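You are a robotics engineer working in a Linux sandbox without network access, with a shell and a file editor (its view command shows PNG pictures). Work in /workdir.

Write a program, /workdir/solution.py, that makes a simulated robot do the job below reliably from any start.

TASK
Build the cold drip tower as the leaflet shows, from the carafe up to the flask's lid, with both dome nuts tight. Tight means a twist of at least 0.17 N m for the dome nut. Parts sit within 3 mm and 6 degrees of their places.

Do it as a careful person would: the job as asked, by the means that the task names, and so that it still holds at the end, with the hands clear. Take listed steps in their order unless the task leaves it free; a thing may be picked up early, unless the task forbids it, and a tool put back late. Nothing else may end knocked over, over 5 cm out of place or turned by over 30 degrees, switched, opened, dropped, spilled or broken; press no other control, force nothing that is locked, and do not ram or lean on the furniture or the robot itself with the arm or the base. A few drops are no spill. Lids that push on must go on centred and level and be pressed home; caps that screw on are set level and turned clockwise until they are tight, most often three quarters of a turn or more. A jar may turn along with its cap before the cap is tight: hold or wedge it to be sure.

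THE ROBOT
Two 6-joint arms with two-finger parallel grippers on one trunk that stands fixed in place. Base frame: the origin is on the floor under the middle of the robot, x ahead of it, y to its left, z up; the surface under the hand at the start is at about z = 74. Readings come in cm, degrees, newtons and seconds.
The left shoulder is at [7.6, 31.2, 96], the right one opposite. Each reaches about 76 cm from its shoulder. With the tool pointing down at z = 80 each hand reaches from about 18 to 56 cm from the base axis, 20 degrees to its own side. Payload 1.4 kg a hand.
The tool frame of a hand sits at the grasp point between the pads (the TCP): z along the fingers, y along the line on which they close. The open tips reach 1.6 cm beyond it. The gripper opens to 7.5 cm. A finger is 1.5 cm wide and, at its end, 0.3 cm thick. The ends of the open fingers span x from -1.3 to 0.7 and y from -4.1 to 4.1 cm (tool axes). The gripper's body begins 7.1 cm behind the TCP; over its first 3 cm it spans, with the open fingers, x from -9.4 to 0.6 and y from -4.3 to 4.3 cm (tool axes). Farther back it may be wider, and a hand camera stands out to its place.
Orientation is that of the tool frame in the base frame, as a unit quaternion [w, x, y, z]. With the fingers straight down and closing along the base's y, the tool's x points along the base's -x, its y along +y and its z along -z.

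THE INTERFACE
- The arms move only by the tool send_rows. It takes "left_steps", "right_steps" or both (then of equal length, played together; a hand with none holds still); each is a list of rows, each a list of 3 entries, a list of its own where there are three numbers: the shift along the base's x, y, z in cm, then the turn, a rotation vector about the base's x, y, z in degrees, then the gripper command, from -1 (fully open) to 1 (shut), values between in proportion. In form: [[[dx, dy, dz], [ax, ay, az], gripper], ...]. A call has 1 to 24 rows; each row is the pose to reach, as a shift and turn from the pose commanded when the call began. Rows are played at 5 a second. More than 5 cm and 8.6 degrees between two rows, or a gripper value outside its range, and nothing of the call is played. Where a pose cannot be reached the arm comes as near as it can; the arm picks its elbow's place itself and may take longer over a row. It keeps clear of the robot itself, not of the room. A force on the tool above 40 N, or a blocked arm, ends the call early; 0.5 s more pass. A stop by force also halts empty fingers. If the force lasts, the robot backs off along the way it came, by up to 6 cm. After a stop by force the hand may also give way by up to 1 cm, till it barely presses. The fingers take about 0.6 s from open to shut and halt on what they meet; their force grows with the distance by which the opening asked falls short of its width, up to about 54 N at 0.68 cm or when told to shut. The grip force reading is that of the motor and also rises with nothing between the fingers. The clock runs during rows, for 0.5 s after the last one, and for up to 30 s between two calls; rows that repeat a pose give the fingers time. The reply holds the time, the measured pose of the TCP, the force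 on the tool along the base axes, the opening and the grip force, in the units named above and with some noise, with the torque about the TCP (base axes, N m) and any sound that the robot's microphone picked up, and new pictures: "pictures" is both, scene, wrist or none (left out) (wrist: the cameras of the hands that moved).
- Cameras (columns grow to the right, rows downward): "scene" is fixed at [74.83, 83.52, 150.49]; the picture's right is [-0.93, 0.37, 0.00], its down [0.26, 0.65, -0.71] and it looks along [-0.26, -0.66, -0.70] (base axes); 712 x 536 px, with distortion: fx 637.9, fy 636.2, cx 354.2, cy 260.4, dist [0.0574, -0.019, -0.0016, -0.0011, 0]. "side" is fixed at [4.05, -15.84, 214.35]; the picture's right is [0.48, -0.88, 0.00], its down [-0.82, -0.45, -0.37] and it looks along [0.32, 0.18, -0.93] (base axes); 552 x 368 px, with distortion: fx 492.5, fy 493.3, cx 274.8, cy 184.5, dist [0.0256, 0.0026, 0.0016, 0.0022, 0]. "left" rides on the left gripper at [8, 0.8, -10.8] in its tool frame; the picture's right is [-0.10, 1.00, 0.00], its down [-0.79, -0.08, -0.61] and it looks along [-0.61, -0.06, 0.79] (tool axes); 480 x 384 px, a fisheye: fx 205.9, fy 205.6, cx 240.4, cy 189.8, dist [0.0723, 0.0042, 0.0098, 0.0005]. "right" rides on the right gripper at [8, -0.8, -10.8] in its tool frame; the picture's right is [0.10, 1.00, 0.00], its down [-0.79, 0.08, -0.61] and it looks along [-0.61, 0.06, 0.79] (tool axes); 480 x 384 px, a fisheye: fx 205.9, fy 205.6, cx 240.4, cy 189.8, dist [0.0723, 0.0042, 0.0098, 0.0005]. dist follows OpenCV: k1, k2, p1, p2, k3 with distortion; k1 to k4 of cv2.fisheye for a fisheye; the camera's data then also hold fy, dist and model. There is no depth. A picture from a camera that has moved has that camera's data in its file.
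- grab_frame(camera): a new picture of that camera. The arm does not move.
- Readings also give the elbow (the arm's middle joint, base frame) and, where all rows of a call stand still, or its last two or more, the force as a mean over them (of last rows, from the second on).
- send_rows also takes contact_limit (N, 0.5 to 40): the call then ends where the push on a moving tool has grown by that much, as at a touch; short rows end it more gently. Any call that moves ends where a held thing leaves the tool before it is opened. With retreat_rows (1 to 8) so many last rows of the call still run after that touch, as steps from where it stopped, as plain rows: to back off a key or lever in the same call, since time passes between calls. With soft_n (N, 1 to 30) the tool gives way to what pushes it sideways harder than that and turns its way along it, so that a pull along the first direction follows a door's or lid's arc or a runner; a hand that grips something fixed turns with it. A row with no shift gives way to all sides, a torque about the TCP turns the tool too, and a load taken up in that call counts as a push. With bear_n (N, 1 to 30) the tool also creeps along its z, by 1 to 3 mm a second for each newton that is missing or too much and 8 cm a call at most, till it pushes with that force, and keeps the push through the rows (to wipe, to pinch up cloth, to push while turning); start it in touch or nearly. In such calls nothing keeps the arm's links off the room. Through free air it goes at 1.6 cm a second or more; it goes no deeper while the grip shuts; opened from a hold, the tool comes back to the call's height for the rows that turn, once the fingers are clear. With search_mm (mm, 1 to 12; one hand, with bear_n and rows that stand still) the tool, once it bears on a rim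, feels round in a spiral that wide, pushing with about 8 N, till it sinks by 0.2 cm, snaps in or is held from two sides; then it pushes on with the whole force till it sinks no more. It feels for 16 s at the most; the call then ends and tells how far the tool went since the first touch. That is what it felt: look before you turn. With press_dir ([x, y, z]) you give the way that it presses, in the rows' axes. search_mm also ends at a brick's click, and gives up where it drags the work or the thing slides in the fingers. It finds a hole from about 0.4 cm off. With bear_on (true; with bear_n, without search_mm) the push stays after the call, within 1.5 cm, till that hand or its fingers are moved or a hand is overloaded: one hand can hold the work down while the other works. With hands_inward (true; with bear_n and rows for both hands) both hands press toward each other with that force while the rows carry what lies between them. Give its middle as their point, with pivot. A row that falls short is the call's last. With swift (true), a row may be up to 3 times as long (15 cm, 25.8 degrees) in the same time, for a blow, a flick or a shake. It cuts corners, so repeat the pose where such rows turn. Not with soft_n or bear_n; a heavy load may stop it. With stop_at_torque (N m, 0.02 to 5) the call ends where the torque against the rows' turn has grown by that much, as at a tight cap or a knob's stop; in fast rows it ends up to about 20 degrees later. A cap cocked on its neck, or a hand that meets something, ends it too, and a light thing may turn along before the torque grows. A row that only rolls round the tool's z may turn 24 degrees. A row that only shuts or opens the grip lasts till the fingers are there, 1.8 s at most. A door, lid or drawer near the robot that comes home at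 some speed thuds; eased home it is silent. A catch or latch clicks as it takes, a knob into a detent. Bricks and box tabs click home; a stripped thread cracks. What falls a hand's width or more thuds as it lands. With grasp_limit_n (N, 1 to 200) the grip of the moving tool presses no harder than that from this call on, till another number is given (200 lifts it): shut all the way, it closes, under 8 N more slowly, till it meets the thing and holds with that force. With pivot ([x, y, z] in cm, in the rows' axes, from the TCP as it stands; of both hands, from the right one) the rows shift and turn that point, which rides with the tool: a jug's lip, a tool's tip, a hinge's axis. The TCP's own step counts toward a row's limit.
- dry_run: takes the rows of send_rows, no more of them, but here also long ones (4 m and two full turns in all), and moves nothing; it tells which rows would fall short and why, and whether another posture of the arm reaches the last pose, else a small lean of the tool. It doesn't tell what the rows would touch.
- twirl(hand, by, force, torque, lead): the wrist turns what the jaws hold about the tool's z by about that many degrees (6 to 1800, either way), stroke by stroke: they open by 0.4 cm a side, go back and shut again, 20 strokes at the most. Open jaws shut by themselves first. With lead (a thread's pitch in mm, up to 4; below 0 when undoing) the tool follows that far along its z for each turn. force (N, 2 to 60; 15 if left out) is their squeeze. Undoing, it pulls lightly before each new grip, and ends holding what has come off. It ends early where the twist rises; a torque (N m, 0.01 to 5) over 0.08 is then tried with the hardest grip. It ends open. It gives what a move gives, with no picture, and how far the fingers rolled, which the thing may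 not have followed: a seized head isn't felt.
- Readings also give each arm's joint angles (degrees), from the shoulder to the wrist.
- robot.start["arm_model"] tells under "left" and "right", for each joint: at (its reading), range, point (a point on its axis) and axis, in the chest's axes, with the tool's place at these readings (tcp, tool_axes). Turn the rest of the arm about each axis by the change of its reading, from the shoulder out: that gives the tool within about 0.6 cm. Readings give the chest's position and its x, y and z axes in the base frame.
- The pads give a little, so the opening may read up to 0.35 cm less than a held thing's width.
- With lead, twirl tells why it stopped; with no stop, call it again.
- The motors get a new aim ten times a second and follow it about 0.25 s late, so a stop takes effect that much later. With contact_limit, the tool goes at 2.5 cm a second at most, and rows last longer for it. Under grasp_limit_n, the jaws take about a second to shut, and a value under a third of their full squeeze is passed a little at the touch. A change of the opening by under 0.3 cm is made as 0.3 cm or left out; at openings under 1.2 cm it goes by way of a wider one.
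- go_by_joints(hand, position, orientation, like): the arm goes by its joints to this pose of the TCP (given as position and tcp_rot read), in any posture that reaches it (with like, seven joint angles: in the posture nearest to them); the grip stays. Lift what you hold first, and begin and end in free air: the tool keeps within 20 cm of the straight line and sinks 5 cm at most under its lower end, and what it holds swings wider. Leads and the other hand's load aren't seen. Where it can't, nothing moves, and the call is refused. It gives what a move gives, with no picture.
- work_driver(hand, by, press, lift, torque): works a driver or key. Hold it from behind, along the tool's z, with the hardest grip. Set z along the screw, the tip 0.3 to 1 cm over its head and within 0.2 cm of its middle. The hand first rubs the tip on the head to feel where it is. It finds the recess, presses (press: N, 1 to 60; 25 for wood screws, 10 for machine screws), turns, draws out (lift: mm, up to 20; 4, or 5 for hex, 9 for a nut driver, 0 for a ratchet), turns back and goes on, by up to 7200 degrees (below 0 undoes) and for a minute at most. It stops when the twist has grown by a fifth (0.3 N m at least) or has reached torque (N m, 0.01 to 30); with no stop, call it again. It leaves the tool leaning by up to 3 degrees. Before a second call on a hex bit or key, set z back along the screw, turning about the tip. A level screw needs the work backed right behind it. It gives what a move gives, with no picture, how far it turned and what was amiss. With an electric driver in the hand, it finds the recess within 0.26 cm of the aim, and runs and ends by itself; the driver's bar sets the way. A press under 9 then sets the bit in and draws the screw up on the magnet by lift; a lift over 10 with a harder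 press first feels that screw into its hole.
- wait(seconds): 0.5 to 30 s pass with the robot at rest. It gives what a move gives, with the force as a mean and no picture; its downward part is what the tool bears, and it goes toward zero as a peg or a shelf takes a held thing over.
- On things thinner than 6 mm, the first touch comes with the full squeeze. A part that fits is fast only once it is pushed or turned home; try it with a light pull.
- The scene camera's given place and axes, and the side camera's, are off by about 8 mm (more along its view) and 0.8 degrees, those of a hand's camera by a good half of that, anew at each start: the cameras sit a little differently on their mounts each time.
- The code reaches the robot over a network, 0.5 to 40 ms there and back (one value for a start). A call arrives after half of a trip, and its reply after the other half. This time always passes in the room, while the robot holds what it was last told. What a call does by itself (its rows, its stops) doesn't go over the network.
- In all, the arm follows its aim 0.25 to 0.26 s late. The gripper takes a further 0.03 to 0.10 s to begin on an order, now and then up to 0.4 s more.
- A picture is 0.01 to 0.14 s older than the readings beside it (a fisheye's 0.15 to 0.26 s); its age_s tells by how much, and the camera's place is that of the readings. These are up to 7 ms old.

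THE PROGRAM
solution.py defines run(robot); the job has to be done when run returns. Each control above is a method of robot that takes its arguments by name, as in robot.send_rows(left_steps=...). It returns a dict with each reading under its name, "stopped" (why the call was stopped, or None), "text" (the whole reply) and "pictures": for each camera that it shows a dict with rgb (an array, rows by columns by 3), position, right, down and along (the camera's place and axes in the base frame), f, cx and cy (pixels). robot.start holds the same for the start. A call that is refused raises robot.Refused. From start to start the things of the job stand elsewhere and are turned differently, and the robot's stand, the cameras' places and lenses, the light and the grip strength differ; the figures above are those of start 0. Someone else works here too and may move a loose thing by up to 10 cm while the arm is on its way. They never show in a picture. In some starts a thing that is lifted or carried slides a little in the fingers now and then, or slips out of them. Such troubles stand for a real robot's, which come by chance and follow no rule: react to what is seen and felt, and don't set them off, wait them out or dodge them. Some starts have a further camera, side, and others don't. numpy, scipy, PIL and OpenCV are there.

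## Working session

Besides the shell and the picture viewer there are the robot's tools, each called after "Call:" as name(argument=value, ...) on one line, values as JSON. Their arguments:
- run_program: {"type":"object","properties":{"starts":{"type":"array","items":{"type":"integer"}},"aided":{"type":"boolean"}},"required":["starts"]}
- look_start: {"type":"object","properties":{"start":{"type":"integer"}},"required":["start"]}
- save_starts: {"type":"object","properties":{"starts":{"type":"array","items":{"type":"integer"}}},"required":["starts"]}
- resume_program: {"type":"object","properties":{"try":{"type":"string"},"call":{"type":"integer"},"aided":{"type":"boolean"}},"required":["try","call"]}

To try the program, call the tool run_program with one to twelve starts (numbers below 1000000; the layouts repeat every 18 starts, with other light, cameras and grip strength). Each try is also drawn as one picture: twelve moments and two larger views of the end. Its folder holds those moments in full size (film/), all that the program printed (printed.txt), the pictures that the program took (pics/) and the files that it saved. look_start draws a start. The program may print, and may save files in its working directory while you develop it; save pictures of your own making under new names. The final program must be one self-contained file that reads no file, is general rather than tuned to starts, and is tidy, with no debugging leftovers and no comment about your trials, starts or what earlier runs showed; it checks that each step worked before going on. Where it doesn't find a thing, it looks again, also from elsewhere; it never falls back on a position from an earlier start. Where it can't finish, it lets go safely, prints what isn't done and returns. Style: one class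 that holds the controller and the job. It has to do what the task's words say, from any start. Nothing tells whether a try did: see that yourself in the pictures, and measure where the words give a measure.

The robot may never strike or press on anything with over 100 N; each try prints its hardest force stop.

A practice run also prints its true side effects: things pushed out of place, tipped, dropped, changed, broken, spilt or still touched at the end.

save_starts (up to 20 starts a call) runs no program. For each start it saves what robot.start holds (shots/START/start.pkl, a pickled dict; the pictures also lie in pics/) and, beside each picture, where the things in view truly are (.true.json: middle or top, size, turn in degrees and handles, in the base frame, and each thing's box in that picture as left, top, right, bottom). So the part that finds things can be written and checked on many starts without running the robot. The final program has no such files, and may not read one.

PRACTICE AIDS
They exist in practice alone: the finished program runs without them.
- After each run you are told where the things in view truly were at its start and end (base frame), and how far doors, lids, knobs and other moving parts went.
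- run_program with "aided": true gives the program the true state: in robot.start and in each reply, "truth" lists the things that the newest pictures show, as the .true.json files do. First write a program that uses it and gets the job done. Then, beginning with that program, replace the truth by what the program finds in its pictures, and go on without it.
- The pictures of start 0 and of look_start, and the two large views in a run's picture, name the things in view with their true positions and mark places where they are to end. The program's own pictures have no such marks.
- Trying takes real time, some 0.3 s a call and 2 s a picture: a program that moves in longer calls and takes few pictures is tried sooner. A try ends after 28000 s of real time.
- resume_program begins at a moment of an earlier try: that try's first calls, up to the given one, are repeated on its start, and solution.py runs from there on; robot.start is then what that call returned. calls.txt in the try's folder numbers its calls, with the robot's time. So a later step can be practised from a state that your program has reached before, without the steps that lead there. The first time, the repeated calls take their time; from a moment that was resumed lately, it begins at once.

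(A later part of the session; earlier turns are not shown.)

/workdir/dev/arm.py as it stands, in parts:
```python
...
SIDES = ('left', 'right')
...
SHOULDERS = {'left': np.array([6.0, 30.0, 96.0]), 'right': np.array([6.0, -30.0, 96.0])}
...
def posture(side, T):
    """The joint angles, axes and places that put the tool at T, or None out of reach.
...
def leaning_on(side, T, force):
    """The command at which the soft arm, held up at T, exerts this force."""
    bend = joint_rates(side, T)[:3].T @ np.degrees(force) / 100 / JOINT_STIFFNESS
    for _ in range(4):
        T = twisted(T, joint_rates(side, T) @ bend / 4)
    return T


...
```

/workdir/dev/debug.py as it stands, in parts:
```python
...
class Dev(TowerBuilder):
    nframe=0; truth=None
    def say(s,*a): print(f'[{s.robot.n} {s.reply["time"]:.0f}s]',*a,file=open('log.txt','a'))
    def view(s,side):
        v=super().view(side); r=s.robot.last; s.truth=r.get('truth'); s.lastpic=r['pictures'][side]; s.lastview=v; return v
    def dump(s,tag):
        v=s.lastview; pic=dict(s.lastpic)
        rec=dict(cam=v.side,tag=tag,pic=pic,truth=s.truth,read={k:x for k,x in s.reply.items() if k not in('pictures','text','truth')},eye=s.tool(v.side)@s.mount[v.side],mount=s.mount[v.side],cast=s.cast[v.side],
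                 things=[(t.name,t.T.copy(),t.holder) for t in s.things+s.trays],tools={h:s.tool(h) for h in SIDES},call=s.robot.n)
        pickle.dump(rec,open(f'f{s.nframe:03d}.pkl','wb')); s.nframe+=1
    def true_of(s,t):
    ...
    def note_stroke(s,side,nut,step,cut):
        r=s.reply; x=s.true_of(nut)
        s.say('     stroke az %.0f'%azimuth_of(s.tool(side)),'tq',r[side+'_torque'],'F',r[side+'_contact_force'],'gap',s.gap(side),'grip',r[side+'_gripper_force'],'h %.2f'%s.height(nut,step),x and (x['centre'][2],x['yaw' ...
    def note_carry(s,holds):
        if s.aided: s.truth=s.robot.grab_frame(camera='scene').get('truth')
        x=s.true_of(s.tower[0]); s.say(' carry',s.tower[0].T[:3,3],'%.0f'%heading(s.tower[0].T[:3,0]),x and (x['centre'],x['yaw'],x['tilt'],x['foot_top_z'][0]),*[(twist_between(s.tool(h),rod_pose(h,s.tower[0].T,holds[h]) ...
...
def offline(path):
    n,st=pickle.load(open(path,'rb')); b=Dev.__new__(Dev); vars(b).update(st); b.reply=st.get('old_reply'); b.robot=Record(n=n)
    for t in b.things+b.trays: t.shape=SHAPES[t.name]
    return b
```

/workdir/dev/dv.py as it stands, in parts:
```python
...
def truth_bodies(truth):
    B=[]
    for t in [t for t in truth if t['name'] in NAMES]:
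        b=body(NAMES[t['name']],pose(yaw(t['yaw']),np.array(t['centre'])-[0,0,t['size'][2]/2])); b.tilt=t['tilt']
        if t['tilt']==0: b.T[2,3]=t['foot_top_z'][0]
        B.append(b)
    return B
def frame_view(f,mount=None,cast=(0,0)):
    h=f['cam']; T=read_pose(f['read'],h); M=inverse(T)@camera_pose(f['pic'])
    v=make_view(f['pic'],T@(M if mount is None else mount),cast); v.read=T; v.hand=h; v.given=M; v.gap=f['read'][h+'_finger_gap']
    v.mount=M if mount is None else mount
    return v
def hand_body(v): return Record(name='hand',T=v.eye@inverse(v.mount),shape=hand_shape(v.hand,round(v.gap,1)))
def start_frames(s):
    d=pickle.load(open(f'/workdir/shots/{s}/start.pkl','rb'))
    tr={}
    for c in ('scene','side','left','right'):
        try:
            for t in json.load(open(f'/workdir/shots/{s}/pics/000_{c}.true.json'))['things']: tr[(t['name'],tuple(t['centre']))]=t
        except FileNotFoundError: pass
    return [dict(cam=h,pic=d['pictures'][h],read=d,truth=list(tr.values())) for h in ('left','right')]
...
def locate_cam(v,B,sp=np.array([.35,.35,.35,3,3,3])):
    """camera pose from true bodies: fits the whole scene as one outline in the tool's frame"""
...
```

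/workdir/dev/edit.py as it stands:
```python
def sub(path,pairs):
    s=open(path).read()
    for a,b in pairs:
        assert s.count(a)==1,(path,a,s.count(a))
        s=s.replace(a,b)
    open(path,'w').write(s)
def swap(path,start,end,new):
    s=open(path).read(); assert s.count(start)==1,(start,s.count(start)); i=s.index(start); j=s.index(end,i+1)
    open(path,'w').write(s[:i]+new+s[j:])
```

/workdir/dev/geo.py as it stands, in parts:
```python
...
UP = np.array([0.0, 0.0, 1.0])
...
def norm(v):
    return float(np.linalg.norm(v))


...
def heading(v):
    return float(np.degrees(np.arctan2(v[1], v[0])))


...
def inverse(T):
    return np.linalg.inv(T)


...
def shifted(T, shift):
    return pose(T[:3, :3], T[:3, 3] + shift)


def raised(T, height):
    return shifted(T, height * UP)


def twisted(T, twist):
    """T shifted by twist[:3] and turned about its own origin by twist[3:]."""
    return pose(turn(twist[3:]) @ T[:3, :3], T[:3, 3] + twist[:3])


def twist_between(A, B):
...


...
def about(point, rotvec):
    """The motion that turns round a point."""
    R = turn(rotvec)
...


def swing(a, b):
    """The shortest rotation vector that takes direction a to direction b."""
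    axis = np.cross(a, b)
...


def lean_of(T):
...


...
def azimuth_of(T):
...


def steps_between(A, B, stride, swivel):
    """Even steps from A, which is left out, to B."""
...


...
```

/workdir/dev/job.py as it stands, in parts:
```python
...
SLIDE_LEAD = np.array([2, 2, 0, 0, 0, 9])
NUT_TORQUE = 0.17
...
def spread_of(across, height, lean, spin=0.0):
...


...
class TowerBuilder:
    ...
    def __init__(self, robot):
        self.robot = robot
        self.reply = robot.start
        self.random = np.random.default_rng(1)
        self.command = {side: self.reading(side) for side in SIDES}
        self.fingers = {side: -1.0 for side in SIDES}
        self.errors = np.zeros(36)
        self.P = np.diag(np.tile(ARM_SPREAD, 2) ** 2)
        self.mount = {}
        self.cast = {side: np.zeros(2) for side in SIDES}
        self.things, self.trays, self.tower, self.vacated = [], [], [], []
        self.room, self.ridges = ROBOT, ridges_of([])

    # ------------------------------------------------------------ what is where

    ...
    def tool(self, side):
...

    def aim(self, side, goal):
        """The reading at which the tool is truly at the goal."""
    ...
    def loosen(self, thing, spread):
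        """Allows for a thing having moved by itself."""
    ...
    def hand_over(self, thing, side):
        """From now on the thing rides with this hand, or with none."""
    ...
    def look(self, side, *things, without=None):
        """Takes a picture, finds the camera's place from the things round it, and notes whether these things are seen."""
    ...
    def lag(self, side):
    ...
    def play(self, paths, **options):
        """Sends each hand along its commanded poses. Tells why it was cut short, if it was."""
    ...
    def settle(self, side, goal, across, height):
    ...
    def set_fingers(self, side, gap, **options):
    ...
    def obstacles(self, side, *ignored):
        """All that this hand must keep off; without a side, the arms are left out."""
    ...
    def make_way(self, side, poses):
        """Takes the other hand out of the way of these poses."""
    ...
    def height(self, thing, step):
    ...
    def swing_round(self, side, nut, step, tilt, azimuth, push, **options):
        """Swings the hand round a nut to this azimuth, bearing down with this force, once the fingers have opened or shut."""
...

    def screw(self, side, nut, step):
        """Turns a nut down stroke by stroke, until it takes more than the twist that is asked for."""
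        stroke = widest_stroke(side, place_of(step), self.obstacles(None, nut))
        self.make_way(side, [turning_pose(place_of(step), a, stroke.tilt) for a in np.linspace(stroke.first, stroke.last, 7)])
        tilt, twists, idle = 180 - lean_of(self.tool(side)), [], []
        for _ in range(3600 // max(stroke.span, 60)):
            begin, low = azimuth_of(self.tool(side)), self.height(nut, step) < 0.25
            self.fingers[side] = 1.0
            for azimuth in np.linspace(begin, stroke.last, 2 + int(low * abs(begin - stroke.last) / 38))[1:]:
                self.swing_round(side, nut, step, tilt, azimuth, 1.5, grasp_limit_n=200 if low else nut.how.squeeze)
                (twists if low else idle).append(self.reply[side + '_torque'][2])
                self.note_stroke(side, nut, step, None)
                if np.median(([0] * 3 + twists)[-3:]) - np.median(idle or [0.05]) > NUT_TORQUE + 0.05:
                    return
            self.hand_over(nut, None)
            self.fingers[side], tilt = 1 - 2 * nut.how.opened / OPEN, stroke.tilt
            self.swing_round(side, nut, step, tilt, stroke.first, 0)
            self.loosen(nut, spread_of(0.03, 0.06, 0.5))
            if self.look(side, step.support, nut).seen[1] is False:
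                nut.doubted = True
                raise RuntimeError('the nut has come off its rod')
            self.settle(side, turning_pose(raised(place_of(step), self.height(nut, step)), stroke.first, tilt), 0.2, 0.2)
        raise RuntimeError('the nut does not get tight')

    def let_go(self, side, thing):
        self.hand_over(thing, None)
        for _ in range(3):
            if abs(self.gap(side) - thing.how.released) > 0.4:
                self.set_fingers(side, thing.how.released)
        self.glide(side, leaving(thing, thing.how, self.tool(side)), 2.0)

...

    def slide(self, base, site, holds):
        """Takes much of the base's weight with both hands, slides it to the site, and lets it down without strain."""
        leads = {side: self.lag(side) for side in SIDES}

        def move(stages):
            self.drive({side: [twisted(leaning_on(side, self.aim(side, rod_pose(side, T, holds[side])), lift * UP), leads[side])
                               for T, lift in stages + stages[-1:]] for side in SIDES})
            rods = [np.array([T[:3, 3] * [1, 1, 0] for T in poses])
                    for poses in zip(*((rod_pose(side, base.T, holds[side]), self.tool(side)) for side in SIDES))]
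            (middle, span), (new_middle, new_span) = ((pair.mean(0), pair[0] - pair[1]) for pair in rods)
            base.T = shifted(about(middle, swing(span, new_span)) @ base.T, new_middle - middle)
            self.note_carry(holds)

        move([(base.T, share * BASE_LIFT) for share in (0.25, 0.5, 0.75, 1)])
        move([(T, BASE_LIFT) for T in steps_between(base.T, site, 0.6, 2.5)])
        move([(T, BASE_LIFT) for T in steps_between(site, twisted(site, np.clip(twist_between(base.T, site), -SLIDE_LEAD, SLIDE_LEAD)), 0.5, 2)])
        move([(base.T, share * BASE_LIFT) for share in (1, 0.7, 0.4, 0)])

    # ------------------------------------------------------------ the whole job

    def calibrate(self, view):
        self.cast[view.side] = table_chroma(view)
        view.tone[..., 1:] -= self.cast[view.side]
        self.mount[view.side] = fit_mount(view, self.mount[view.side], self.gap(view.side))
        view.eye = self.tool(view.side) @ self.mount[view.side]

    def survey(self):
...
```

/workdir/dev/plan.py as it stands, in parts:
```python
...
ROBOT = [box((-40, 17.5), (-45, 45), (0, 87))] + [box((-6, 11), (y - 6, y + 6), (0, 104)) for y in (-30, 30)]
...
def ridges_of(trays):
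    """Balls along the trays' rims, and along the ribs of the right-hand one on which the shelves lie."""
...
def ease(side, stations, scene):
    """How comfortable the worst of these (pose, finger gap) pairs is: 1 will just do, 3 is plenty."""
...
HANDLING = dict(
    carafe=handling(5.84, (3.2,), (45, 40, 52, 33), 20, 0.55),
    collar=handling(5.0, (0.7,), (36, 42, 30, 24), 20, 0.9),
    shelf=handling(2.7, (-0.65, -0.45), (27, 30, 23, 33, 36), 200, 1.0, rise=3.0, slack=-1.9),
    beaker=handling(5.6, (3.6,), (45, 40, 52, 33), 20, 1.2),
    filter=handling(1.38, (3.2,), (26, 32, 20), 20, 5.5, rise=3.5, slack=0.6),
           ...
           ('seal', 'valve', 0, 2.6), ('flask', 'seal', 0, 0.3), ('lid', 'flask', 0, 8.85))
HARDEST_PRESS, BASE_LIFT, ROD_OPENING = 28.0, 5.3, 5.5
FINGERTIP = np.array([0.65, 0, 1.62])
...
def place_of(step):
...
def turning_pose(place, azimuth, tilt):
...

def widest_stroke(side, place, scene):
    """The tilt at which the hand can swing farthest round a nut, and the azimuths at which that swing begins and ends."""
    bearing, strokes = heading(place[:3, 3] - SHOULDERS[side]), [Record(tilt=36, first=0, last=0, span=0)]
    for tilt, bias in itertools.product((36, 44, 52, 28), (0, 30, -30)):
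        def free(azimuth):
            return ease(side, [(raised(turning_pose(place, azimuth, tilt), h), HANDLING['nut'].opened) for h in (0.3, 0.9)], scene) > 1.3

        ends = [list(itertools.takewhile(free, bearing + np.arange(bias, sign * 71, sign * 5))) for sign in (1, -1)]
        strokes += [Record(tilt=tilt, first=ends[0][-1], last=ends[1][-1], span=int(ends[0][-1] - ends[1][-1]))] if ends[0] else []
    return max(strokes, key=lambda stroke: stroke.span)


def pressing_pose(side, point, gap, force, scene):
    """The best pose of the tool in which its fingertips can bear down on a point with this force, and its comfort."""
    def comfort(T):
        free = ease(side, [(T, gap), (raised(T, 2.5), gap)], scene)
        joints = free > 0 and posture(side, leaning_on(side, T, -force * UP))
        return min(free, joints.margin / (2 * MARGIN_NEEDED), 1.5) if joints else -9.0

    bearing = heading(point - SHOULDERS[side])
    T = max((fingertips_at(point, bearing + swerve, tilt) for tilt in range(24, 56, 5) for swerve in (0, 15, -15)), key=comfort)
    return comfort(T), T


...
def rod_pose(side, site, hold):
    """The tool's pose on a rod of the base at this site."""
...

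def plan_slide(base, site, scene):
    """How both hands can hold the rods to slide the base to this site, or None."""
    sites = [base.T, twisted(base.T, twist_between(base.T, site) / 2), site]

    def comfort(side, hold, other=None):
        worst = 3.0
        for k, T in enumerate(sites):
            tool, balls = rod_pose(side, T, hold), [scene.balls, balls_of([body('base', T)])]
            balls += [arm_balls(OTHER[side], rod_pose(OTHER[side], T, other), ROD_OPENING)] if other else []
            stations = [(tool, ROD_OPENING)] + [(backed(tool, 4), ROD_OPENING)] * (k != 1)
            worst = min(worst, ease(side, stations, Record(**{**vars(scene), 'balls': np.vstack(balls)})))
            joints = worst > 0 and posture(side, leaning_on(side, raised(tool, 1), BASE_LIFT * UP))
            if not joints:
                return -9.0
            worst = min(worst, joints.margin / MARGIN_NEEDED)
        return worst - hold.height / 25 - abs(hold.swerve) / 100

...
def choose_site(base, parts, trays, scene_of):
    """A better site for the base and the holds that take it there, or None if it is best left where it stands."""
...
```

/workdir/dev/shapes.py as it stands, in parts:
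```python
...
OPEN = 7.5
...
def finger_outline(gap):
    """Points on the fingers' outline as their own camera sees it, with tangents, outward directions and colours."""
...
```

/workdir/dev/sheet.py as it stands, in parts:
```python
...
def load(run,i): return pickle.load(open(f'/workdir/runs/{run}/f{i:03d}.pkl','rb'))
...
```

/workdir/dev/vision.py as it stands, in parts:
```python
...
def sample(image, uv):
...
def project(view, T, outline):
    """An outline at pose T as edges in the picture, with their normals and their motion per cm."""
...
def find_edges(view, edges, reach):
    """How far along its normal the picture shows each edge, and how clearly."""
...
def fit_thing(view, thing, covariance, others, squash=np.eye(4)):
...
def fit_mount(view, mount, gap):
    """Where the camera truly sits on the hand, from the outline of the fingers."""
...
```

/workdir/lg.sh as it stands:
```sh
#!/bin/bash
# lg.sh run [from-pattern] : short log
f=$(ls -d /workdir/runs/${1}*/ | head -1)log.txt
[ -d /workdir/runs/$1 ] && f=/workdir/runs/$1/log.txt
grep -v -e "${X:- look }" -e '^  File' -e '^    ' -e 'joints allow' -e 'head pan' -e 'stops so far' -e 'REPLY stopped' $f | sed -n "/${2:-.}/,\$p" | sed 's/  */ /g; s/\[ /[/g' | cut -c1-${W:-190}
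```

```bash
cd /workdir/dev; ls ../runs/*/state_survey.pkl; cat > q3.py <<'E'
import os; os.environ['OMP_NUM_THREADS']=os.environ['OPENBLAS_NUM_THREADS']='1'
from debug import *
import glob
from multiprocessing import Pool
def f(p):
    b=offline(p); base=b.tower[0]
    b.ridges=ridges_of(b.trays)
    c=choose_site(base,[t for t in b.things if t is not base],b.trays,b.scene)
    out=p.split('/')[-2]
    if not c: return out+' none'
    site,holds=c
    for side in SIDES:
        for T in (base.T,site):
            A=b.aim(side,rod_pose(side,T,holds[side])); L=leaning_on(side,A,BASE_LIFT*UP); tw=twist_between(A,L)
            out+=f'\n   {side[0]} {holds[side].height} {holds[side].tilt} {holds[side].swerve} lead {norm(tw[:3]):.1f} {tw[:3]} rot {norm(tw[3:]):.1f} dq {posture(side,L).angles-posture(side,A).angles}'
    return out
if __name__=='__main__':
    with Pool(2) as P: print('\n'.join(P.map(f,sys.argv[1:],1)))
E
time python3 q3.py ../runs/048_start31/state_survey.pkl ../runs/047_start13/state_survey.pkl ../runs/048_start34/state_survey.pkl ../runs/048_start36/state_survey.pkl; sed -n 20,22p ../runs/047_start13/log.txt | cut -c1-200; grep -n -B3 -A3 blocked ../runs/048_start31/log.txt | head -12 | cut -c1-200
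```

```text
../runs/039_start1/state_survey.pkl
../runs/039_start11/state_survey.pkl
../runs/039_start2/state_survey.pkl
../runs/039_start3/state_survey.pkl
../runs/043_start1/state_survey.pkl
../runs/043_start10/state_survey.pkl
../runs/043_start11/state_survey.pkl
../runs/043_start12/state_survey.pkl
../runs/043_start14/state_survey.pkl
../runs/043_start15/state_survey.pkl
../runs/043_start3/state_survey.pkl
../runs/043_start5/state_survey.pkl
../runs/043_start6/state_survey.pkl
../runs/043_start7/state_survey.pkl
../runs/043_start8/state_survey.pkl
../runs/043_start9/state_survey.pkl
../runs/047_start0/state_survey.pkl
../runs/047_start13/state_survey.pkl
../runs/047_start16/state_survey.pkl
../runs/047_start4/state_survey.pkl
../runs/048_start31/state_survey.pkl
../runs/048_start34/state_survey.pkl
../runs/048_start36/state_survey.pkl
048_start31
   l 22 64 0 lead 5.2 [ 1.96 -0.44  4.79] rot 9.5 dq [ 0.   -1.46 -1.72 -6.33  0.05  0.05]
   l 22 64 0 lead 4.9 [ 1.9  -0.69  4.45] rot 9.3 dq [ 0.   -1.2  -1.68 -6.39  0.06  0.05]
   r 22 72 0 lead 6.3 [1.12 0.89 6.14] rot 10.7 dq [-0.   -1.81 -1.96 -6.98 -0.04 -0.06]
   r 22 72 0 lead 5.7 [1.14 1.   5.49] rot 10.4 dq [-0.   -1.5  -1.82 -7.06 -0.05 -0.06]
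047_start13
   l 22 64 0 lead 5.2 [ 1.96 -0.44  4.79] rot 9.5 dq [ 0.   -1.46 -1.72 -6.33  0.04  0.05]
   l 22 64 0 lead 4.9 [ 1.91 -0.68  4.48] rot 9.3 dq [ 0.   -1.23 -1.68 -6.38  0.05  0.05]
   r 22 72 0 lead 6.3 [1.12 0.88 6.16] rot 10.8 dq [-0.   -1.82 -1.96 -6.98 -0.05 -0.05]
   r 22 72 0 lead 5.7 [1.14 0.98 5.53] rot 10.4 dq [-0.   -1.52 -1.83 -7.06 -0.06 -0.05]
048_start34 none
048_start36
   l 22 64 0 lead 4.8 [ 1.99 -0.86  4.29] rot 9.0 dq [-0.   -1.36 -1.64 -5.98 -0.15 -0.12]
   l 22 64 0 lead 4.6 [ 1.99 -0.85  4.  ] rot 8.8 dq [-0.   -1.11 -1.61 -6.03 -0.16 -0.12]
   r 22 72 20 lead 6.3 [1.12 0.84 6.17] rot 10.2 dq [-0.   -2.12 -2.07 -6.01  0.75  0.09]
   r 22 72 20 lead 4.6 [1.24 1.   4.3 ] rot 9.0 dq [-0.   -1.39 -1.61 -6.03  0.88  0.09]
[17 35s]   f7 look r shel:0.90/0.9/68 flas:0.78/0.8/58 beak:0.67/0.3/13 cara:0.85/0.7/16 base:0.89/0.9/212 err[0.25 0.38 0.03] lean 0.1/0
[19 37s]   f8 look l flas:0.95/0.8/95 shel:0.95/0.9/116 spac:-? shel:0.98/0.9/49 base:0.93/0.9/191 err[0.24 0.33 0.03] lean 0.1/0
[21 38s]   f9 look r shel:0.95/1.0/22 flas:0.81/0.8/65 beak:0.94/0.8/10 cara:0.76/0.8/20 base:0.94/0.9/176 err[0.24 0.35 0.04] lean 0.1/0
16-[13 38s]   f5 look r shel:0.92/0.9/87 flas:0.80/0.8/54 beak:0.49/0.6/12? lid:0.94/0.9/45 base:0.87/0.9/215 err[0.18 0.35 0.02] lean 0.0/0
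17-[16 40s]   f6 look l flas:0.97/0.8/101 shel:0.95/0.9/116 spac:-? shel:1.00/0.9/46 base:0.96/0.9/199 err[0.18 0.33 0.02] lean 0.0/0
18-[18 42s]   f7 look r shel:0.88/1.0/43 flas:0.76/0.8/63 beak:-? lid:0.99/0.9/25 base:0.93/0.9/178 err[0.18 0.36 0.03] lean 0.1/0
19:[21 47s] CUT stopped in row 5 (right hand): the arm was blocked; the commanded pose is now the measured one
20:[23 50s] TROUBLE RuntimeError('stopped in row 5 (right hand): the arm was blocked; the commanded pose is now the measured one') drive:333 < move:911 < slide:919 < move_base:895 < persist:865
21-[23 50s] == saved t1
22-[23 50s] FIND TOWER
23-[26 53s]   f8 look l base:0.89/0.8/201 flas:0.91/0.7/62 shel:0.90/0.9/95 shel:0.88/0.8/93 
--
27-[32 73s]   f10 look r shel:0.89/0.9/63 flas:0.79/0.8/58 beak:0.81/0.6/12 cara:0.83/0.8/18 base:0.86/0.9/196 err[0.23 0.37 0.01] lean 0.0/0
28-[34 74s]   f11 look l flas:0.96/0.8/97 shel:0.92/0.9/116 spac:-? shel:0.96/0.9/47 base:0.94/0.9/198 err[0.22 0.38 0.02] lean 0.0/0
29-[36 76s]   f12 look r shel:0.89/1.0/35 flas:0.76/0.8/64 beak:-? lid:-? base:0.93/0.9/178 err[0.22 0.4  0.02] lean 0.0/0
real	0m33.467s
user	0m45.951s
sys	0m0.116s
```

```bash
cd /workdir/dev; python3 - <<'E'
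from edit import *
sub('plan.py',[("HARDEST_PRESS, BASE_LIFT, ROD_OPENING = 28.0, 5.3, 5.5","HARDEST_PRESS, BASE_LIFT, LONGEST_LEAD, ROD_OPENING = 28.0, 5.3, 5.3, 5.5"),
("""def plan_slide(base, site, scene):""",'''def lifting(side, T, share=1.0):
    """The command at which an arm takes this share of its lift on a rod; one that leads too far would count as blocked."""
    lead = norm(leaning_on(side, T, BASE_LIFT * UP)[:3, 3] - T[:3, 3])
    return leaning_on(side, T, share * BASE_LIFT * min(LONGEST_LEAD / lead, 1) * UP)


def plan_slide(base, site, scene):'''),
("posture(side, leaning_on(side, raised(tool, 1), BASE_LIFT * UP))","posture(side, lifting(side, raised(tool, 1)))"),
])
swap('plan.py','def widest_stroke','def pressing_pose','''def free_swing(side, place, tilt, azimuths, scene):
    """Those of these azimuths, from the first on, through which the hand can swing round a nut."""
    def free(azimuth):
        return ease(side, [(raised(turning_pose(place, azimuth, tilt), h), HANDLING['nut'].opened) for h in (0.3, 0.9)], scene) > 1.3

    return list(itertools.takewhile(free, azimuths))


def widest_stroke(side, place, scene):
    """The tilt at which the hand can swing farthest round a nut, and the azimuths at which that swing begins and ends."""
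    bearing, strokes = heading(place[:3, 3] - SHOULDERS[side]), [Record(tilt=36, first=0, last=0, span=0)]
    for tilt, bias in itertools.product((36, 44, 52, 28), (0, 30, -30)):
        ends = [free_swing(side, place, tilt, bearing + np.arange(bias, sign * 71, sign * 5), scene) for sign in (1, -1)]
        strokes += [Record(tilt=tilt, first=ends[0][-1], last=ends[1][-1], span=int(ends[0][-1] - ends[1][-1]))] if ends[0] else []
    return max(strokes, key=lambda stroke: stroke.span)


''')
swap('job.py','    def screw(','    def let_go','''    def screw(self, side, nut, step):
        """Turns a nut down stroke by stroke, until it takes more than the twist that is asked for. Ends with the fingers off it."""
        scene, place = self.obstacles(None, nut), place_of(step)
        stroke = widest_stroke(side, place, scene)
        self.make_way(side, [turning_pose(place, a, stroke.tilt) for a in np.linspace(stroke.first, stroke.last, 7)])
        begin, tilt = azimuth_of(self.tool(side)), 180 - lean_of(self.tool(side))
        end, twists, idle = min([begin] + free_swing(side, place, tilt, np.arange(begin, stroke.last, -5), scene)), [], []
        self.hand_over(nut, None)
        try:
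            for _ in range(3600 // max(stroke.span, 60)):
                begin, low = azimuth_of(self.tool(side)), self.height(nut, step) < 0.25
                self.fingers[side] = 1.0
                for azimuth in np.linspace(begin, end, 2 + int(low * abs(begin - end) / 38))[1:]:
                    self.swing_round(side, nut, step, tilt, azimuth, 1.5, grasp_limit_n=200 if low else nut.how.squeeze)
                    (twists if low else idle).append(self.reply[side + '_torque'][2])
                    self.note_stroke(side, nut, step, None)
                    if np.median(([0] * 3 + twists)[-3:]) - np.median(idle or [0.05]) > NUT_TORQUE + 0.05:
                        return
                self.fingers[side], tilt, end = 1 - 2 * nut.how.opened / OPEN, stroke.tilt, stroke.last
                self.swing_round(side, nut, step, tilt, stroke.first, 0)
                self.loosen(nut, spread_of(0.03, 0.06, 0.5))
                if self.look(side, step.support, nut).seen[1] is False:
                    nut.doubted = True
                    raise RuntimeError('the nut has come off its rod')
                self.settle(side, turning_pose(raised(place_of(step), self.height(nut, step)), stroke.first, tilt), 0.2, 0.2)
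            raise RuntimeError('the nut does not get tight')
        finally:
            self.set_fingers(side, nut.how.released)

''')
swap('job.py','    def slide(','    # ------------------------------------------------------------ the whole job','''    def slide(self, base, site, holds):
        """Takes much of the base's weight with both hands, slides it to the site, and lets it down without strain."""
        leads = {side: self.lag(side) for side in SIDES}

        def move(stages):
            cut = self.play({side: [twisted(lifting(side, self.aim(side, rod_pose(side, T, holds[side])), share * self.lift), leads[side])
                                    for T, share in stages + stages[-1:]] for side in SIDES})
            rods = [np.array([T[:3, 3] * [1, 1, 0] for T in poses])
                    for poses in zip(*((rod_pose(side, base.T, holds[side]), self.tool(side)) for side in SIDES))]
            (middle, span), (new_middle, new_span) = ((pair.mean(0), pair[0] - pair[1]) for pair in rods)
            base.T = shifted(about(middle, swing(span, new_span)) @ base.T, new_middle - middle)
            self.note_carry(holds)
            if cut:
                self.lift *= 0.85
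                raise RuntimeError(cut)

        move([(base.T, share) for share in (0.25, 0.5, 0.75, 1)])
        move([(T, 1) for T in steps_between(base.T, site, 0.6, 2.5)])
        move([(T, 1) for T in steps_between(site, twisted(site, np.clip(twist_between(base.T, site), -SLIDE_LEAD, SLIDE_LEAD)), 0.5, 2)])
        move([(base.T, share) for share in (1, 0.7, 0.4, 0)])

''')
sub('job.py',[("        self.room, self.ridges = ROBOT, ridges_of([])\n","        self.room, self.ridges = ROBOT, ridges_of([])\n        self.lift = 1.0\n")])
sub('debug.py',[("    nframe=0; truth=None\n","    nframe=0; truth=None; lift=1.0\n")])
E
cat > blur.py <<'E'
from dv import *
import os
def blur_of(f):
    v=frame_view(f); M=fit_mount(v,v.given,v.gap); w=Record(**{**vars(v),'eye':M})
    e=project(w,np.eye(4),finger_outline(v.gap)); steps=np.arange(-6,6.01,.25)
    o,c=find_edges(w,e,1.5)
    line=e.uv[:,None]+(steps+o[:,None])[...,None]*e.normal[:,None]
    g=sample(v.rgb,line).mean(2); rise=g[:,-8:].mean(1)-g[:,:8].mean(1); sl=(g[:,26]-g[:,22])
    ok=(rise>15)&(c>.3)
    noise=np.median(np.abs(v.rgb-cv2.blur(v.rgb,(3,3)))[100:280,120:360])
    return np.median(rise[ok]/sl[ok])/2.507, ok.sum(), v.rgb.mean(), noise
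if __name__=='__main__':
    for s in sorted(map(int,os.listdir('/workdir/shots'))):
        print(s,*['%.2f %d %.0f %.2f  |'%blur_of(f) for f in start_frames(s)])
E
python3 blur.py
```

```text
0 1.07 92 71 0.89  | 0.88 88 52 0.78  |
1 0.80 91 65 1.22  | 0.80 86 62 1.33  |
2 0.96 92 62 1.33  | 1.12 87 76 0.56  |
3 1.05 87 67 1.11  | 0.77 85 63 0.89  |
4 0.66 89 70 0.67  | 0.68 86 67 1.78  |
5 0.64 91 61 0.78  | 0.81 90 63 0.78  |
6 0.71 88 64 0.78  | 0.69 84 62 0.78  |
7 0.81 92 68 0.78  | 0.69 87 60 1.11  |
8 1.01 91 46 0.78  | 0.63 88 63 0.89  |
9 0.69 90 72 1.44  | 0.65 83 56 1.22  |
10 0.82 91 73 1.22  | 0.82 86 58 1.56  |
11 0.70 90 70 0.89  | 1.01 85 62 1.11  |
12 0.96 91 75 1.00  | 1.13 86 74 0.89  |
13 0.79 89 63 0.89  | 0.78 84 57 1.11  |
14 0.63 92 67 1.56  | 0.61 88 60 1.11  |
15 1.21 92 84 1.22  | 0.85 81 73 0.78  |
16 0.61 92 80 1.11  | 0.67 89 74 1.22  |
17 0.66 82 59 1.22  | 1.15 83 57 0.89  |
```

Call:
save_starts(starts=[43,100,101,102,103,104,105,106,107,108,109,110,111,112,113,114,115,116,117,118])

```text
shots/43: start.pkl, pics/000_scene.true.json, pics/000_right.true.json, pics/000_left.true.json, pics/000_side.true.json
shots/100: start.pkl, pics/000_scene.true.json, pics/000_right.true.json, pics/000_left.true.json, pics/000_side.true.json
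shots/101: start.pkl, pics/000_scene.true.json, pics/000_right.true.json, pics/000_left.true.json, pics/000_side.true.json
shots/102: start.pkl, pics/000_scene.true.json, pics/000_right.true.json, pics/000_left.true.json, pics/000_side.true.json
shots/103: start.pkl, pics/000_scene.true.json, pics/000_right.true.json, pics/000_left.true.json, pics/000_side.true.json
shots/104: start.pkl, pics/000_scene.true.json, pics/000_right.true.json, pics/000_left.true.json, pics/000_side.true.json
shots/105: start.pkl, pics/000_scene.true.json, pics/000_right.true.json, pics/000_left.true.json, pics/000_side.true.json
shots/106: start.pkl, pics/000_scene.true.json, pics/000_right.true.json, pics/000_left.true.json, pics/000_side.true.json
shots/107: start.pkl, pics/000_scene.true.json, pics/000_right.true.json, pics/000_left.true.json, pics/000_side.true.json
shots/108: start.pkl, pics/000_scene.true.json, pics/000_right.true.json, pics/000_left.true.json, pics/000_side.true.json
shots/109: start.pkl, pics/000_scene.true.json, pics/000_right.true.json, pics/000_left.true.json, pics/000_side.true.json
shots/110: start.pkl, pics/000_scene.true.json, pics/000_right.true.json, pics/000_left.true.json, pics/000_side.true.json
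shots/111: start.pkl, pics/000_scene.true.json, pics/000_right.true.json, pics/000_left.true.json, pics/000_side.true.json
start 112: the simulator could not run this start; take another
shots/113: start.pkl, pics/000_scene.true.json, pics/000_right.true.json, pics/000_left.true.json, pics/000_side.true.json
shots/114: start.pkl, pics/000_scene.true.json, pics/000_right.true.json, pics/000_left.true.json, pics/000_side.true.json
shots/115: start.pkl, pics/000_scene.true.json, pics/000_right.true.json, pics/000_left.true.json, pics/000_side.true.json
shots/116: start.pkl, pics/000_scene.true.json, pics/000_right.true.json, pics/000_left.true.json, pics/000_side.true.json
shots/117: start.pkl, pics/000_scene.true.json, pics/000_right.true.json, pics/000_left.true.json, pics/000_side.true.json
shots/118: start.pkl, pics/000_scene.true.json, pics/000_right.true.json, pics/000_left.true.json, pics/000_side.true.json
```

```bash
cd /workdir/dev; python3 blur.py | tail -19; X=xxxx W=330 ../lg.sh 048_start43 | head -24; cat q2.py
```

```text
43 1.25 91 64 0.89  | 1.16 80 65 0.56  |
100 0.82 91 65 1.56  | 0.72 86 66 1.44  |
101 0.66 91 65 0.78  | 0.70 86 57 1.67  |
102 1.00 92 68 0.67  | 1.16 80 58 0.67  |
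103 1.19 92 70 0.56  | 0.85 81 58 1.00  |
104 0.83 92 79 0.67  | 0.83 91 74 1.00  |
105 0.60 90 72 1.00  | 0.78 80 55 1.33  |
106 0.79 91 71 0.67  | 0.59 86 70 1.44  |
107 0.83 83 72 0.89  | 0.72 85 70 1.33  |
108 0.67 90 69 1.00  | 0.83 88 56 1.11  |
109 0.71 89 72 0.78  | 0.69 82 62 0.89  |
110 0.82 89 67 0.89  | 0.81 92 56 1.00  |
111 1.04 87 66 0.89  | 1.05 86 80 1.33  |
113 0.91 89 67 1.11  | 0.76 83 58 0.67  |
114 0.67 86 64 0.78  | 0.65 85 64 1.33  |
115 0.63 91 74 1.22  | 0.72 85 66 0.89  |
116 0.76 88 63 1.00  | 0.82 84 61 1.11  |
117 0.89 91 65 0.78  | 0.65 88 68 0.89  |
118 0.98 92 63 1.11  | 0.81 87 68 0.78  |
[3 4s] f0 find l ['base'] base:0.61/0.8/131 base err[1.89 -0.14 -0.01] lean 0.0/0
[3 4s] f1 find l ['tray'] tray:0.84/0.9/64 tray [55.9 36.18] 92
[4 4s] f1 find r ['tray'] 
[7 9s] f2 find r ['tray'] 
[10 11s] f3 find r ['tray'] 
[13 14s] f4 find r ['tray'] tray:0.73/0.8/40 tray [51.4 -23.42] 87
[15 16s] f5 look l base:0.69/0.9/222 
[15 16s] f6 find l ['flask', 'beaker', 'carafe'] flas:0.75/0.7/66 beak:0.77/0.7/74 cara:0.81/0.9/40 flask err[1.2 -0.27 0.06] lean 0.2/0 | beaker err[1.11 0.18 0.01] lean 0.2/0 | carafe err[1.44 0.63 -0.02] lean 0.1/0
[15 16s] f6 find l ['dish', 'collar', 'filter'] dish:0.98/1.0/57 coll:0.97/1.0/59 dish err[1.06 17.99 0.04] lean 0.2/0 | collar err[-2.07 -6.2 -0.01] lean 0.0/0
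[15 16s] f6 find l ['seal'] seal:0.56/1.0/50 seal err[0.14 0.42 0.04] lean 0.1/0
[15 16s] f6 find l ['lid'] lid:0.68/1.0/87 lid err[0.28 -0.06 0.06] lean 0.0/0
[17 22s] f6 look r base:0.84/0.9/141 flas:0.76/0.5/37 
[17 22s] TRUTH elsewhere collar [54.3, 44.7, 75.5] tilt 0 yaw -90.0
[17 22s] TRUTH elsewhere dish [54.3, 27.7, 75.2] tilt 0 yaw -90.0
[17 22s] f7 find r ['shelf', 'shelf'] shel:0.87/0.9/135 shel:0.91/1.0/115 shelf err[0.63 -0.43 -0.38] lean 0.4/0 | shelf err[0.79 -0.64 -0.31] lean 8.9/9
[17 22s] f7 find r ['spacer', 'spacer'] spac:0.94/0.7/54 spac:0.95/0.6/58 spacer err[0.51 -0.46 0.04] lean 0.1/0 | spacer err[0.38 -0.41 0.04] lean 0.1/0
[17 22s] f7 find r ['valve'] valv:0.97/1.0/58 valve err[0.46 -0.47 -0.01] lean 0.1/0
[17 22s] f7 find r ['nut', 'nut'] nut:1.00/0.8/42 nut:1.00/0.7/44 nut err[0.4 -0.37 -0.02] lean 0.0/0 | nut err[0.6 -0.31 -0.02] lean 0.0/0
[19 26s] f7 look r shel:0.94/0.9/157 spac:0.98/0.6/71 spac:0.98/0.6/64 shel:0.96/1.0/127 
[19 26s] f8 find r ['filter'] 
[21 28s] f8 look l base:0.75/0.8/223 flas:0.75/0.6/68 lid:0.76/1.0/89 cara:0.81/0.9/39 
[21 28s] f9 find l ['filter'] 
[23 30s] f9 look r shel:0.91/0.9/136 spac:0.97/0.6/58 spac:1.00/0.7/54 shel:0.88/1.0/115 
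[23 30s] f10 find r ['filter'] 
from debug import *
f=pickle.load(open('/workdir/runs/047_start16/f002.pkl','rb'))
view=make_view(f['pic'],f['eye'],f['cast'])
tr=[t for t in f['things'] if t[0]=='tray'][0][1]
blockers=[body(n,T) for n,T,h in f['things'] if n!='tray']+[Record(T=f['tools'][h],shape=hand_shape(h,7.5)) for h in SIDES]
mask=covered(view,blockers); c=tr[:3,3]+[3,0,0]
for name in ('collar','dish'):
  for sc,T,rest in scan(view,name,upright_rests(name),table_cells(c[:2]-20,c[:2]+20,.55),.55,mask):
    r=fit_thing(view,body(name,T),spread_of(.33,.2,1.5),blockers); print(name,'%.2f'%sc,T[:3,3],r and '%.2f %.2f %.0f'%(r.share,r.tint,r.count))
r=fit_thing(view,body('collar',pose(None,[33.5,46.5,74.4])),spread_of(.33,.2,1.5),blockers); print(r.share,r.tint,r.count,r.T[:3,3])
e=project(view,r.T,seen_outline(view,body('collar',r.T),[])); t=sample(view.tone,(e.uv-1.5*e.normal)[None])[0]; print(np.percentile(t,[10,50,90],axis=0))
```

```bash
cd /workdir/dev; python3 show.py 048_start43 all 0 6 8; python3 - <<'E'
import pickle,numpy as np
for i in (5,6,7,8,9):
    f=pickle.load(open(f'/workdir/runs/048_start43/f{i:03d}.pkl','rb')); print(i,f['cam'],f['tag'],f['eye'][:3,3].round(1))
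f=pickle.load(open(f'/workdir/runs/048_start43/f005.pkl','rb'))
for t in f['truth']: print(t['name'],t['centre'],t['tilt'])
E
```

```text
5 left look [ 35.   33.3 104.9]
6 right look [ 31.  -26.3 104.4]
7 right look [ 38.6 -26.1 101.6]
8 left look [ 34.8  33.3 104.4]
9 right look [ 31.2 -26.4 104.5]
drip tower base [62.3, 8.3, 87.8] 0
small carafe [63.8, 44.7, 78.7] 0
drip collar [54.3, 44.7, 75.5] 0
tower shelf [69.4, -19.0, 75.9] 9
tower shelf [56.1, -23.0, 76.2] 0
spacer tube [49.3, -12.7, 79.6] 0
spacer tube [48.5, -32.7, 79.6] 0
grounds beaker [63.8, 36.2, 78.0] 0
stem filter [52.7, 38.4, 76.7] 0
spreader dish [54.3, 27.7, 75.2] 0
drip valve [47.4, -22.6, 76.4] 0
flask seal [44.8, 40.7, 75.5] 0
water flask [63.8, 27.7, 79.1] 0
flask lid [44.8, 31.7, 75.9] 0
dome nut [43.5, -15.0, 75.6] 0
dome nut [42.9, -30.0, 75.6] 0
```

View /workdir/v/s.png

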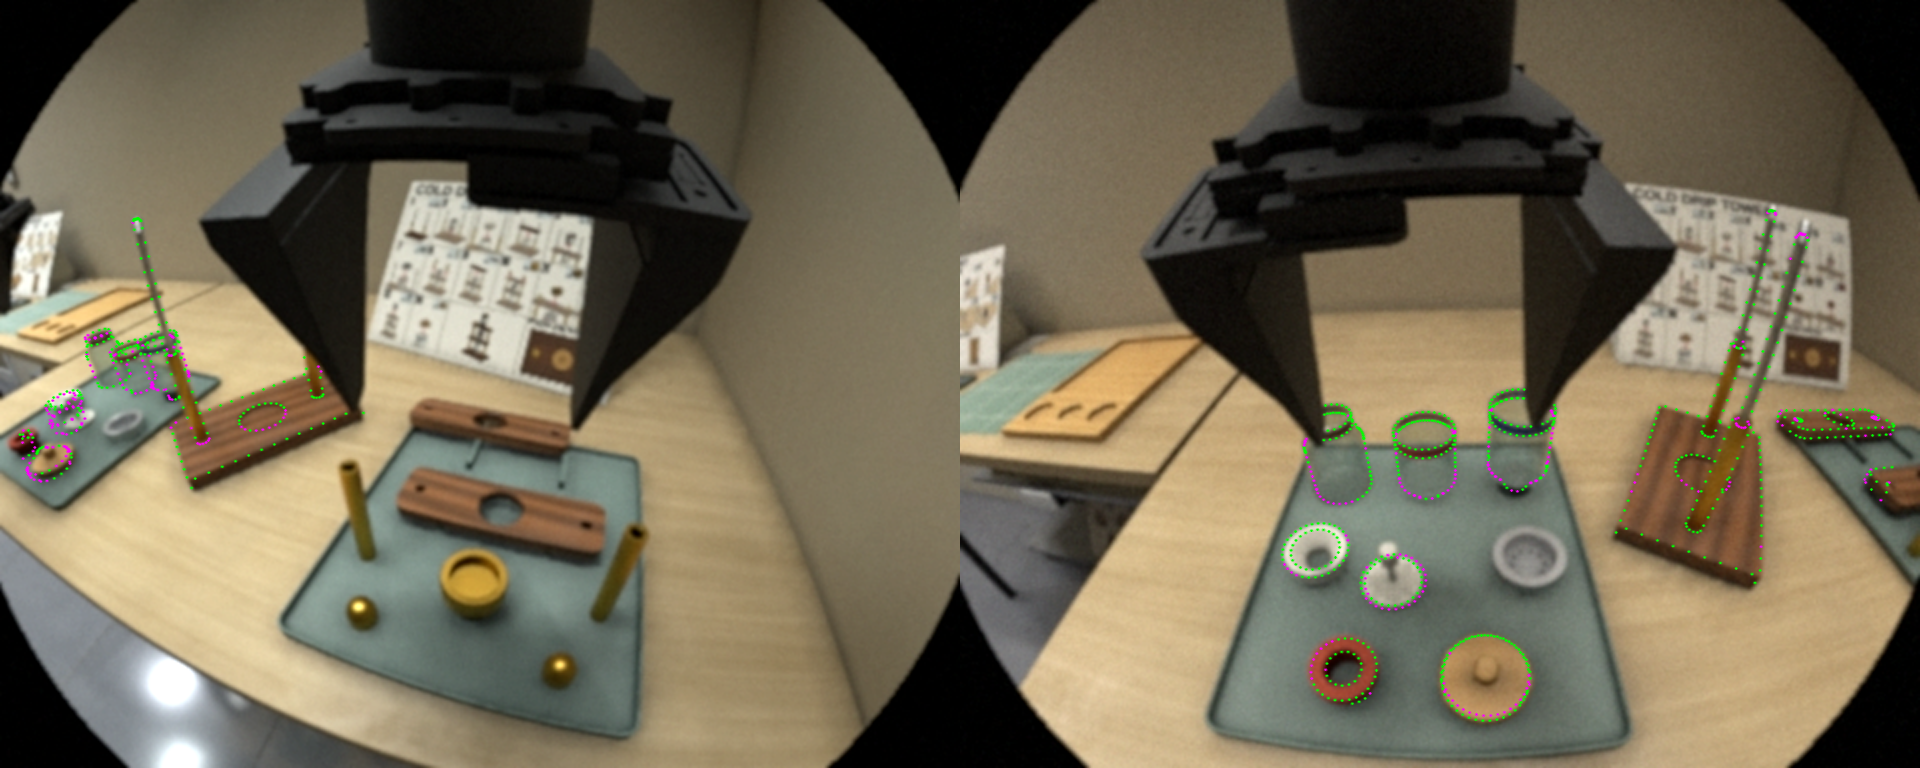

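```bash
cd /workdir/dev; cat > q4.py <<'E'
from debug import *
from dv import *
run=sys.argv[1]
for i in map(int,sys.argv[2:]):
    f=pickle.load(open(f'/workdir/runs/{run}/f{i:03d}.pkl','rb'))
    v=frame_view(f,f['mount'],f['cast']); B=truth_bodies(f['truth']); B=[b for b in B if b.tilt==0]
    r=locate_cam(v,B); r=locate_cam(v,B,np.array([.2,.2,.2,1,1,1]))
    tool=v.eye@inverse(v.mount)
    print(i,f['cam'],'share %.2f'%r.share,'read->true',twist_between(v.read,tool),'est->true',twist_between(f['tools'][f['cam']],tool),'mount',twist_between(v.given,f['mount']))
    print('    ',[(b.name[:4],round(x.share,2)) for b in B for x in [fit_thing(v,b,spread_of(.1,.1,1,1),[o for o in B if o is not b]+[hand_body(v)])] if x])
E
python3 q4.py 048_start43 0 1 2 3 4 5 6 8; python3 show.py 048_start43 all 0 0 1
```

```text
0 left share 0.76 read->true [-0.21  0.12  0.01  0.5   2.27 -1.76] est->true [-0.21  0.42 -1.56 -0.07 -0.32 -1.64] mount [ 0.03 -0.47 -0.13 -0.24  0.08  0.18]
     [('base', np.float64(0.8)), ('cara', np.float64(0.91)), ('coll', np.float64(0.63)), ('shel', np.float64(0.72)), ('spac', np.float64(0.72)), ('spac', np.float64(0.83)), ('beak', np.float64(0.81)), ('filt', np.float64(0.95)), ('dish', np.float64(0.87)), ('valv', np.float64(0.57)), ('seal', np.float64(0.97)), ('flas', np.float64(0.79)), ('lid', np.float64(0.83)), ('nut', np.float64(0.75)), ('nut', np.float64(0.8))]
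1 right share 0.79 read->true [-0.35  0.35  0.33  0.74 -1.56  2.76] est->true [-0.41  0.47  0.18  0.17  0.08  2.04] mount [ 0.14 -0.48  0.54  0.23  0.16  0.  ]
     [('base', np.float64(0.83)), ('cara', np.float64(0.86)), ('coll', np.float64(0.63)), ('shel', np.float64(0.87)), ('spac', np.float64(0.93)), ('spac', np.float64(0.98)), ('beak', np.float64(0.9)), ('filt', np.float64(0.6)), ('dish', np.float64(0.68)), ('valv', np.float64(0.87)), ('seal', np.float64(0.85)), ('flas', np.float64(0.79)), ('lid', np.float64(0.94)), ('nut', np.float64(0.92)), ('nut', np.float64(1.0))]
2 right share 0.75 read->true [-0.25  0.42  0.21  1.34 -1.42  2.72] est->true [-0.33  0.5   0.14  0.26  0.18  1.33] mount [ 0.15 -0.47  0.54  0.24  0.08  0.06]
     [('base', np.float64(0.82)), ('cara', np.float64(0.77)), ('coll', np.float64(0.69)), ('shel', np.float64(0.85)), ('spac', np.float64(0.95)), ('spac', np.float64(1.0)), ('beak', np.float64(0.84)), ('filt', np.float64(0.68)), ('dish', np.float64(0.65)), ('valv', np.float64(0.87)), ('seal', np.float64(0.78)), ('flas', np.float64(0.76)), ('lid', np.float64(0.91)), ('nut', np.float64(0.79)), ('nut', np.float64(0.83))]
3 right share 0.85 read->true [-0.3   0.3   0.55  0.46 -1.03  2.85] est->true [-0.42  0.49  0.08  0.12  0.05  0.89] mount [ 0.16 -0.39  0.54  0.36  0.19  0.05]
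     [('base', np.float64(0.89)), ('cara', np.float64(0.88)), ('shel', np.float64(0.87)), ('spac', np.float64(0.96)), ('spac', np.float64(0.96)), ('beak', np.float64(0.94)), ('dish', np.float64(0.51)), ('valv', np.float64(0.94)), ('flas', np.float64(0.79)), ('nut', np.float64(1.0)), ('nut', np.float64(0.95))]
4 right share 0.82 read->true [-0.41  0.12  0.52  0.03 -1.53  2.44] est->true [-0.58  0.28  0.06  0.2  -0.11  0.69] mount [ 0.15 -0.49  0.6   0.22  0.01 -0.02]
     [('base', np.float64(0.87)), ('cara', np.float64(0.82)), ('coll', np.float64(0.53)), ('shel', np.float64(0.89)), ('spac', np.float64(0.96)), ('spac', np.float64(0.92)), ('beak', np.float64(0.89)), ('filt', np.float64(0.72)), ('dish', np.float64(0.68)), ('valv', np.float64(0.91)), ('seal', np.float64(0.83)), ('flas', np.float64(0.82)), ('lid', np.float64(0.9)), ('nut', np.float64(1.0))]
5 left share 0.79 read->true [-0.24 -0.35 -0.14  0.31  2.6  -2.09] est->true [ 0.    0.14 -1.53 -0.72 -0.94 -0.06] mount [ 0.06 -0.46 -0.1  -0.21 -0.04  0.13]
     [('base', np.float64(0.84)), ('cara', np.float64(0.9)), ('coll', np.float64(0.75)), ('shel', np.float64(0.93)), ('beak', np.float64(0.87)), ('filt', np.float64(0.98)), ('dish', np.float64(0.99)), ('seal', np.float64(0.98)), ('flas', np.float64(0.79)), ('lid', np.float64(0.7))]
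6 right share 0.81 read->true [-0.17  0.18  0.49  0.5  -1.65  2.65] est->true [-0.45  0.37  0.26 -0.22  0.15  0.49] mount [ 0.14 -0.48  0.52  0.2   0.12  0.03]
     [('base', np.float64(0.84)), ('cara', np.float64(0.83)), ('coll', np.float64(0.61)), ('shel', np.float64(0.86)), ('spac', np.float64(0.98)), ('spac', np.float64(0.95)), ('beak', np.float64(0.85)), ('filt', np.float64(0.44)), ('dish', np.float64(0.73)), ('valv', np.float64(0.97)), ('seal', np.float64(0.77)), ('flas', np.float64(0.76)), ('lid', np.float64(0.82)), ('nut', np.float64(1.0)), ('nut', np.float64(1.0))]
8 left share 0.80 read->true [-0.23 -0.32 -0.15  0.17  2.64 -1.95] est->true [-0.06  0.24 -1.08 -0.61 -0.7  -0.28] mount [ 0.03 -0.45 -0.12 -0.19 -0.    0.23]
     [('base', np.float64(0.78)), ('cara', np.float64(0.86)), ('coll', np.float64(0.94)), ('shel', np.float64(0.9)), ('beak', np.float64(0.86)), ('filt', np.float64(0.87)), ('dish', np.float64(0.98)), ('seal', np.float64(0.96)), ('flas', np.float64(0.84)), ('lid', np.float64(0.76))]
```

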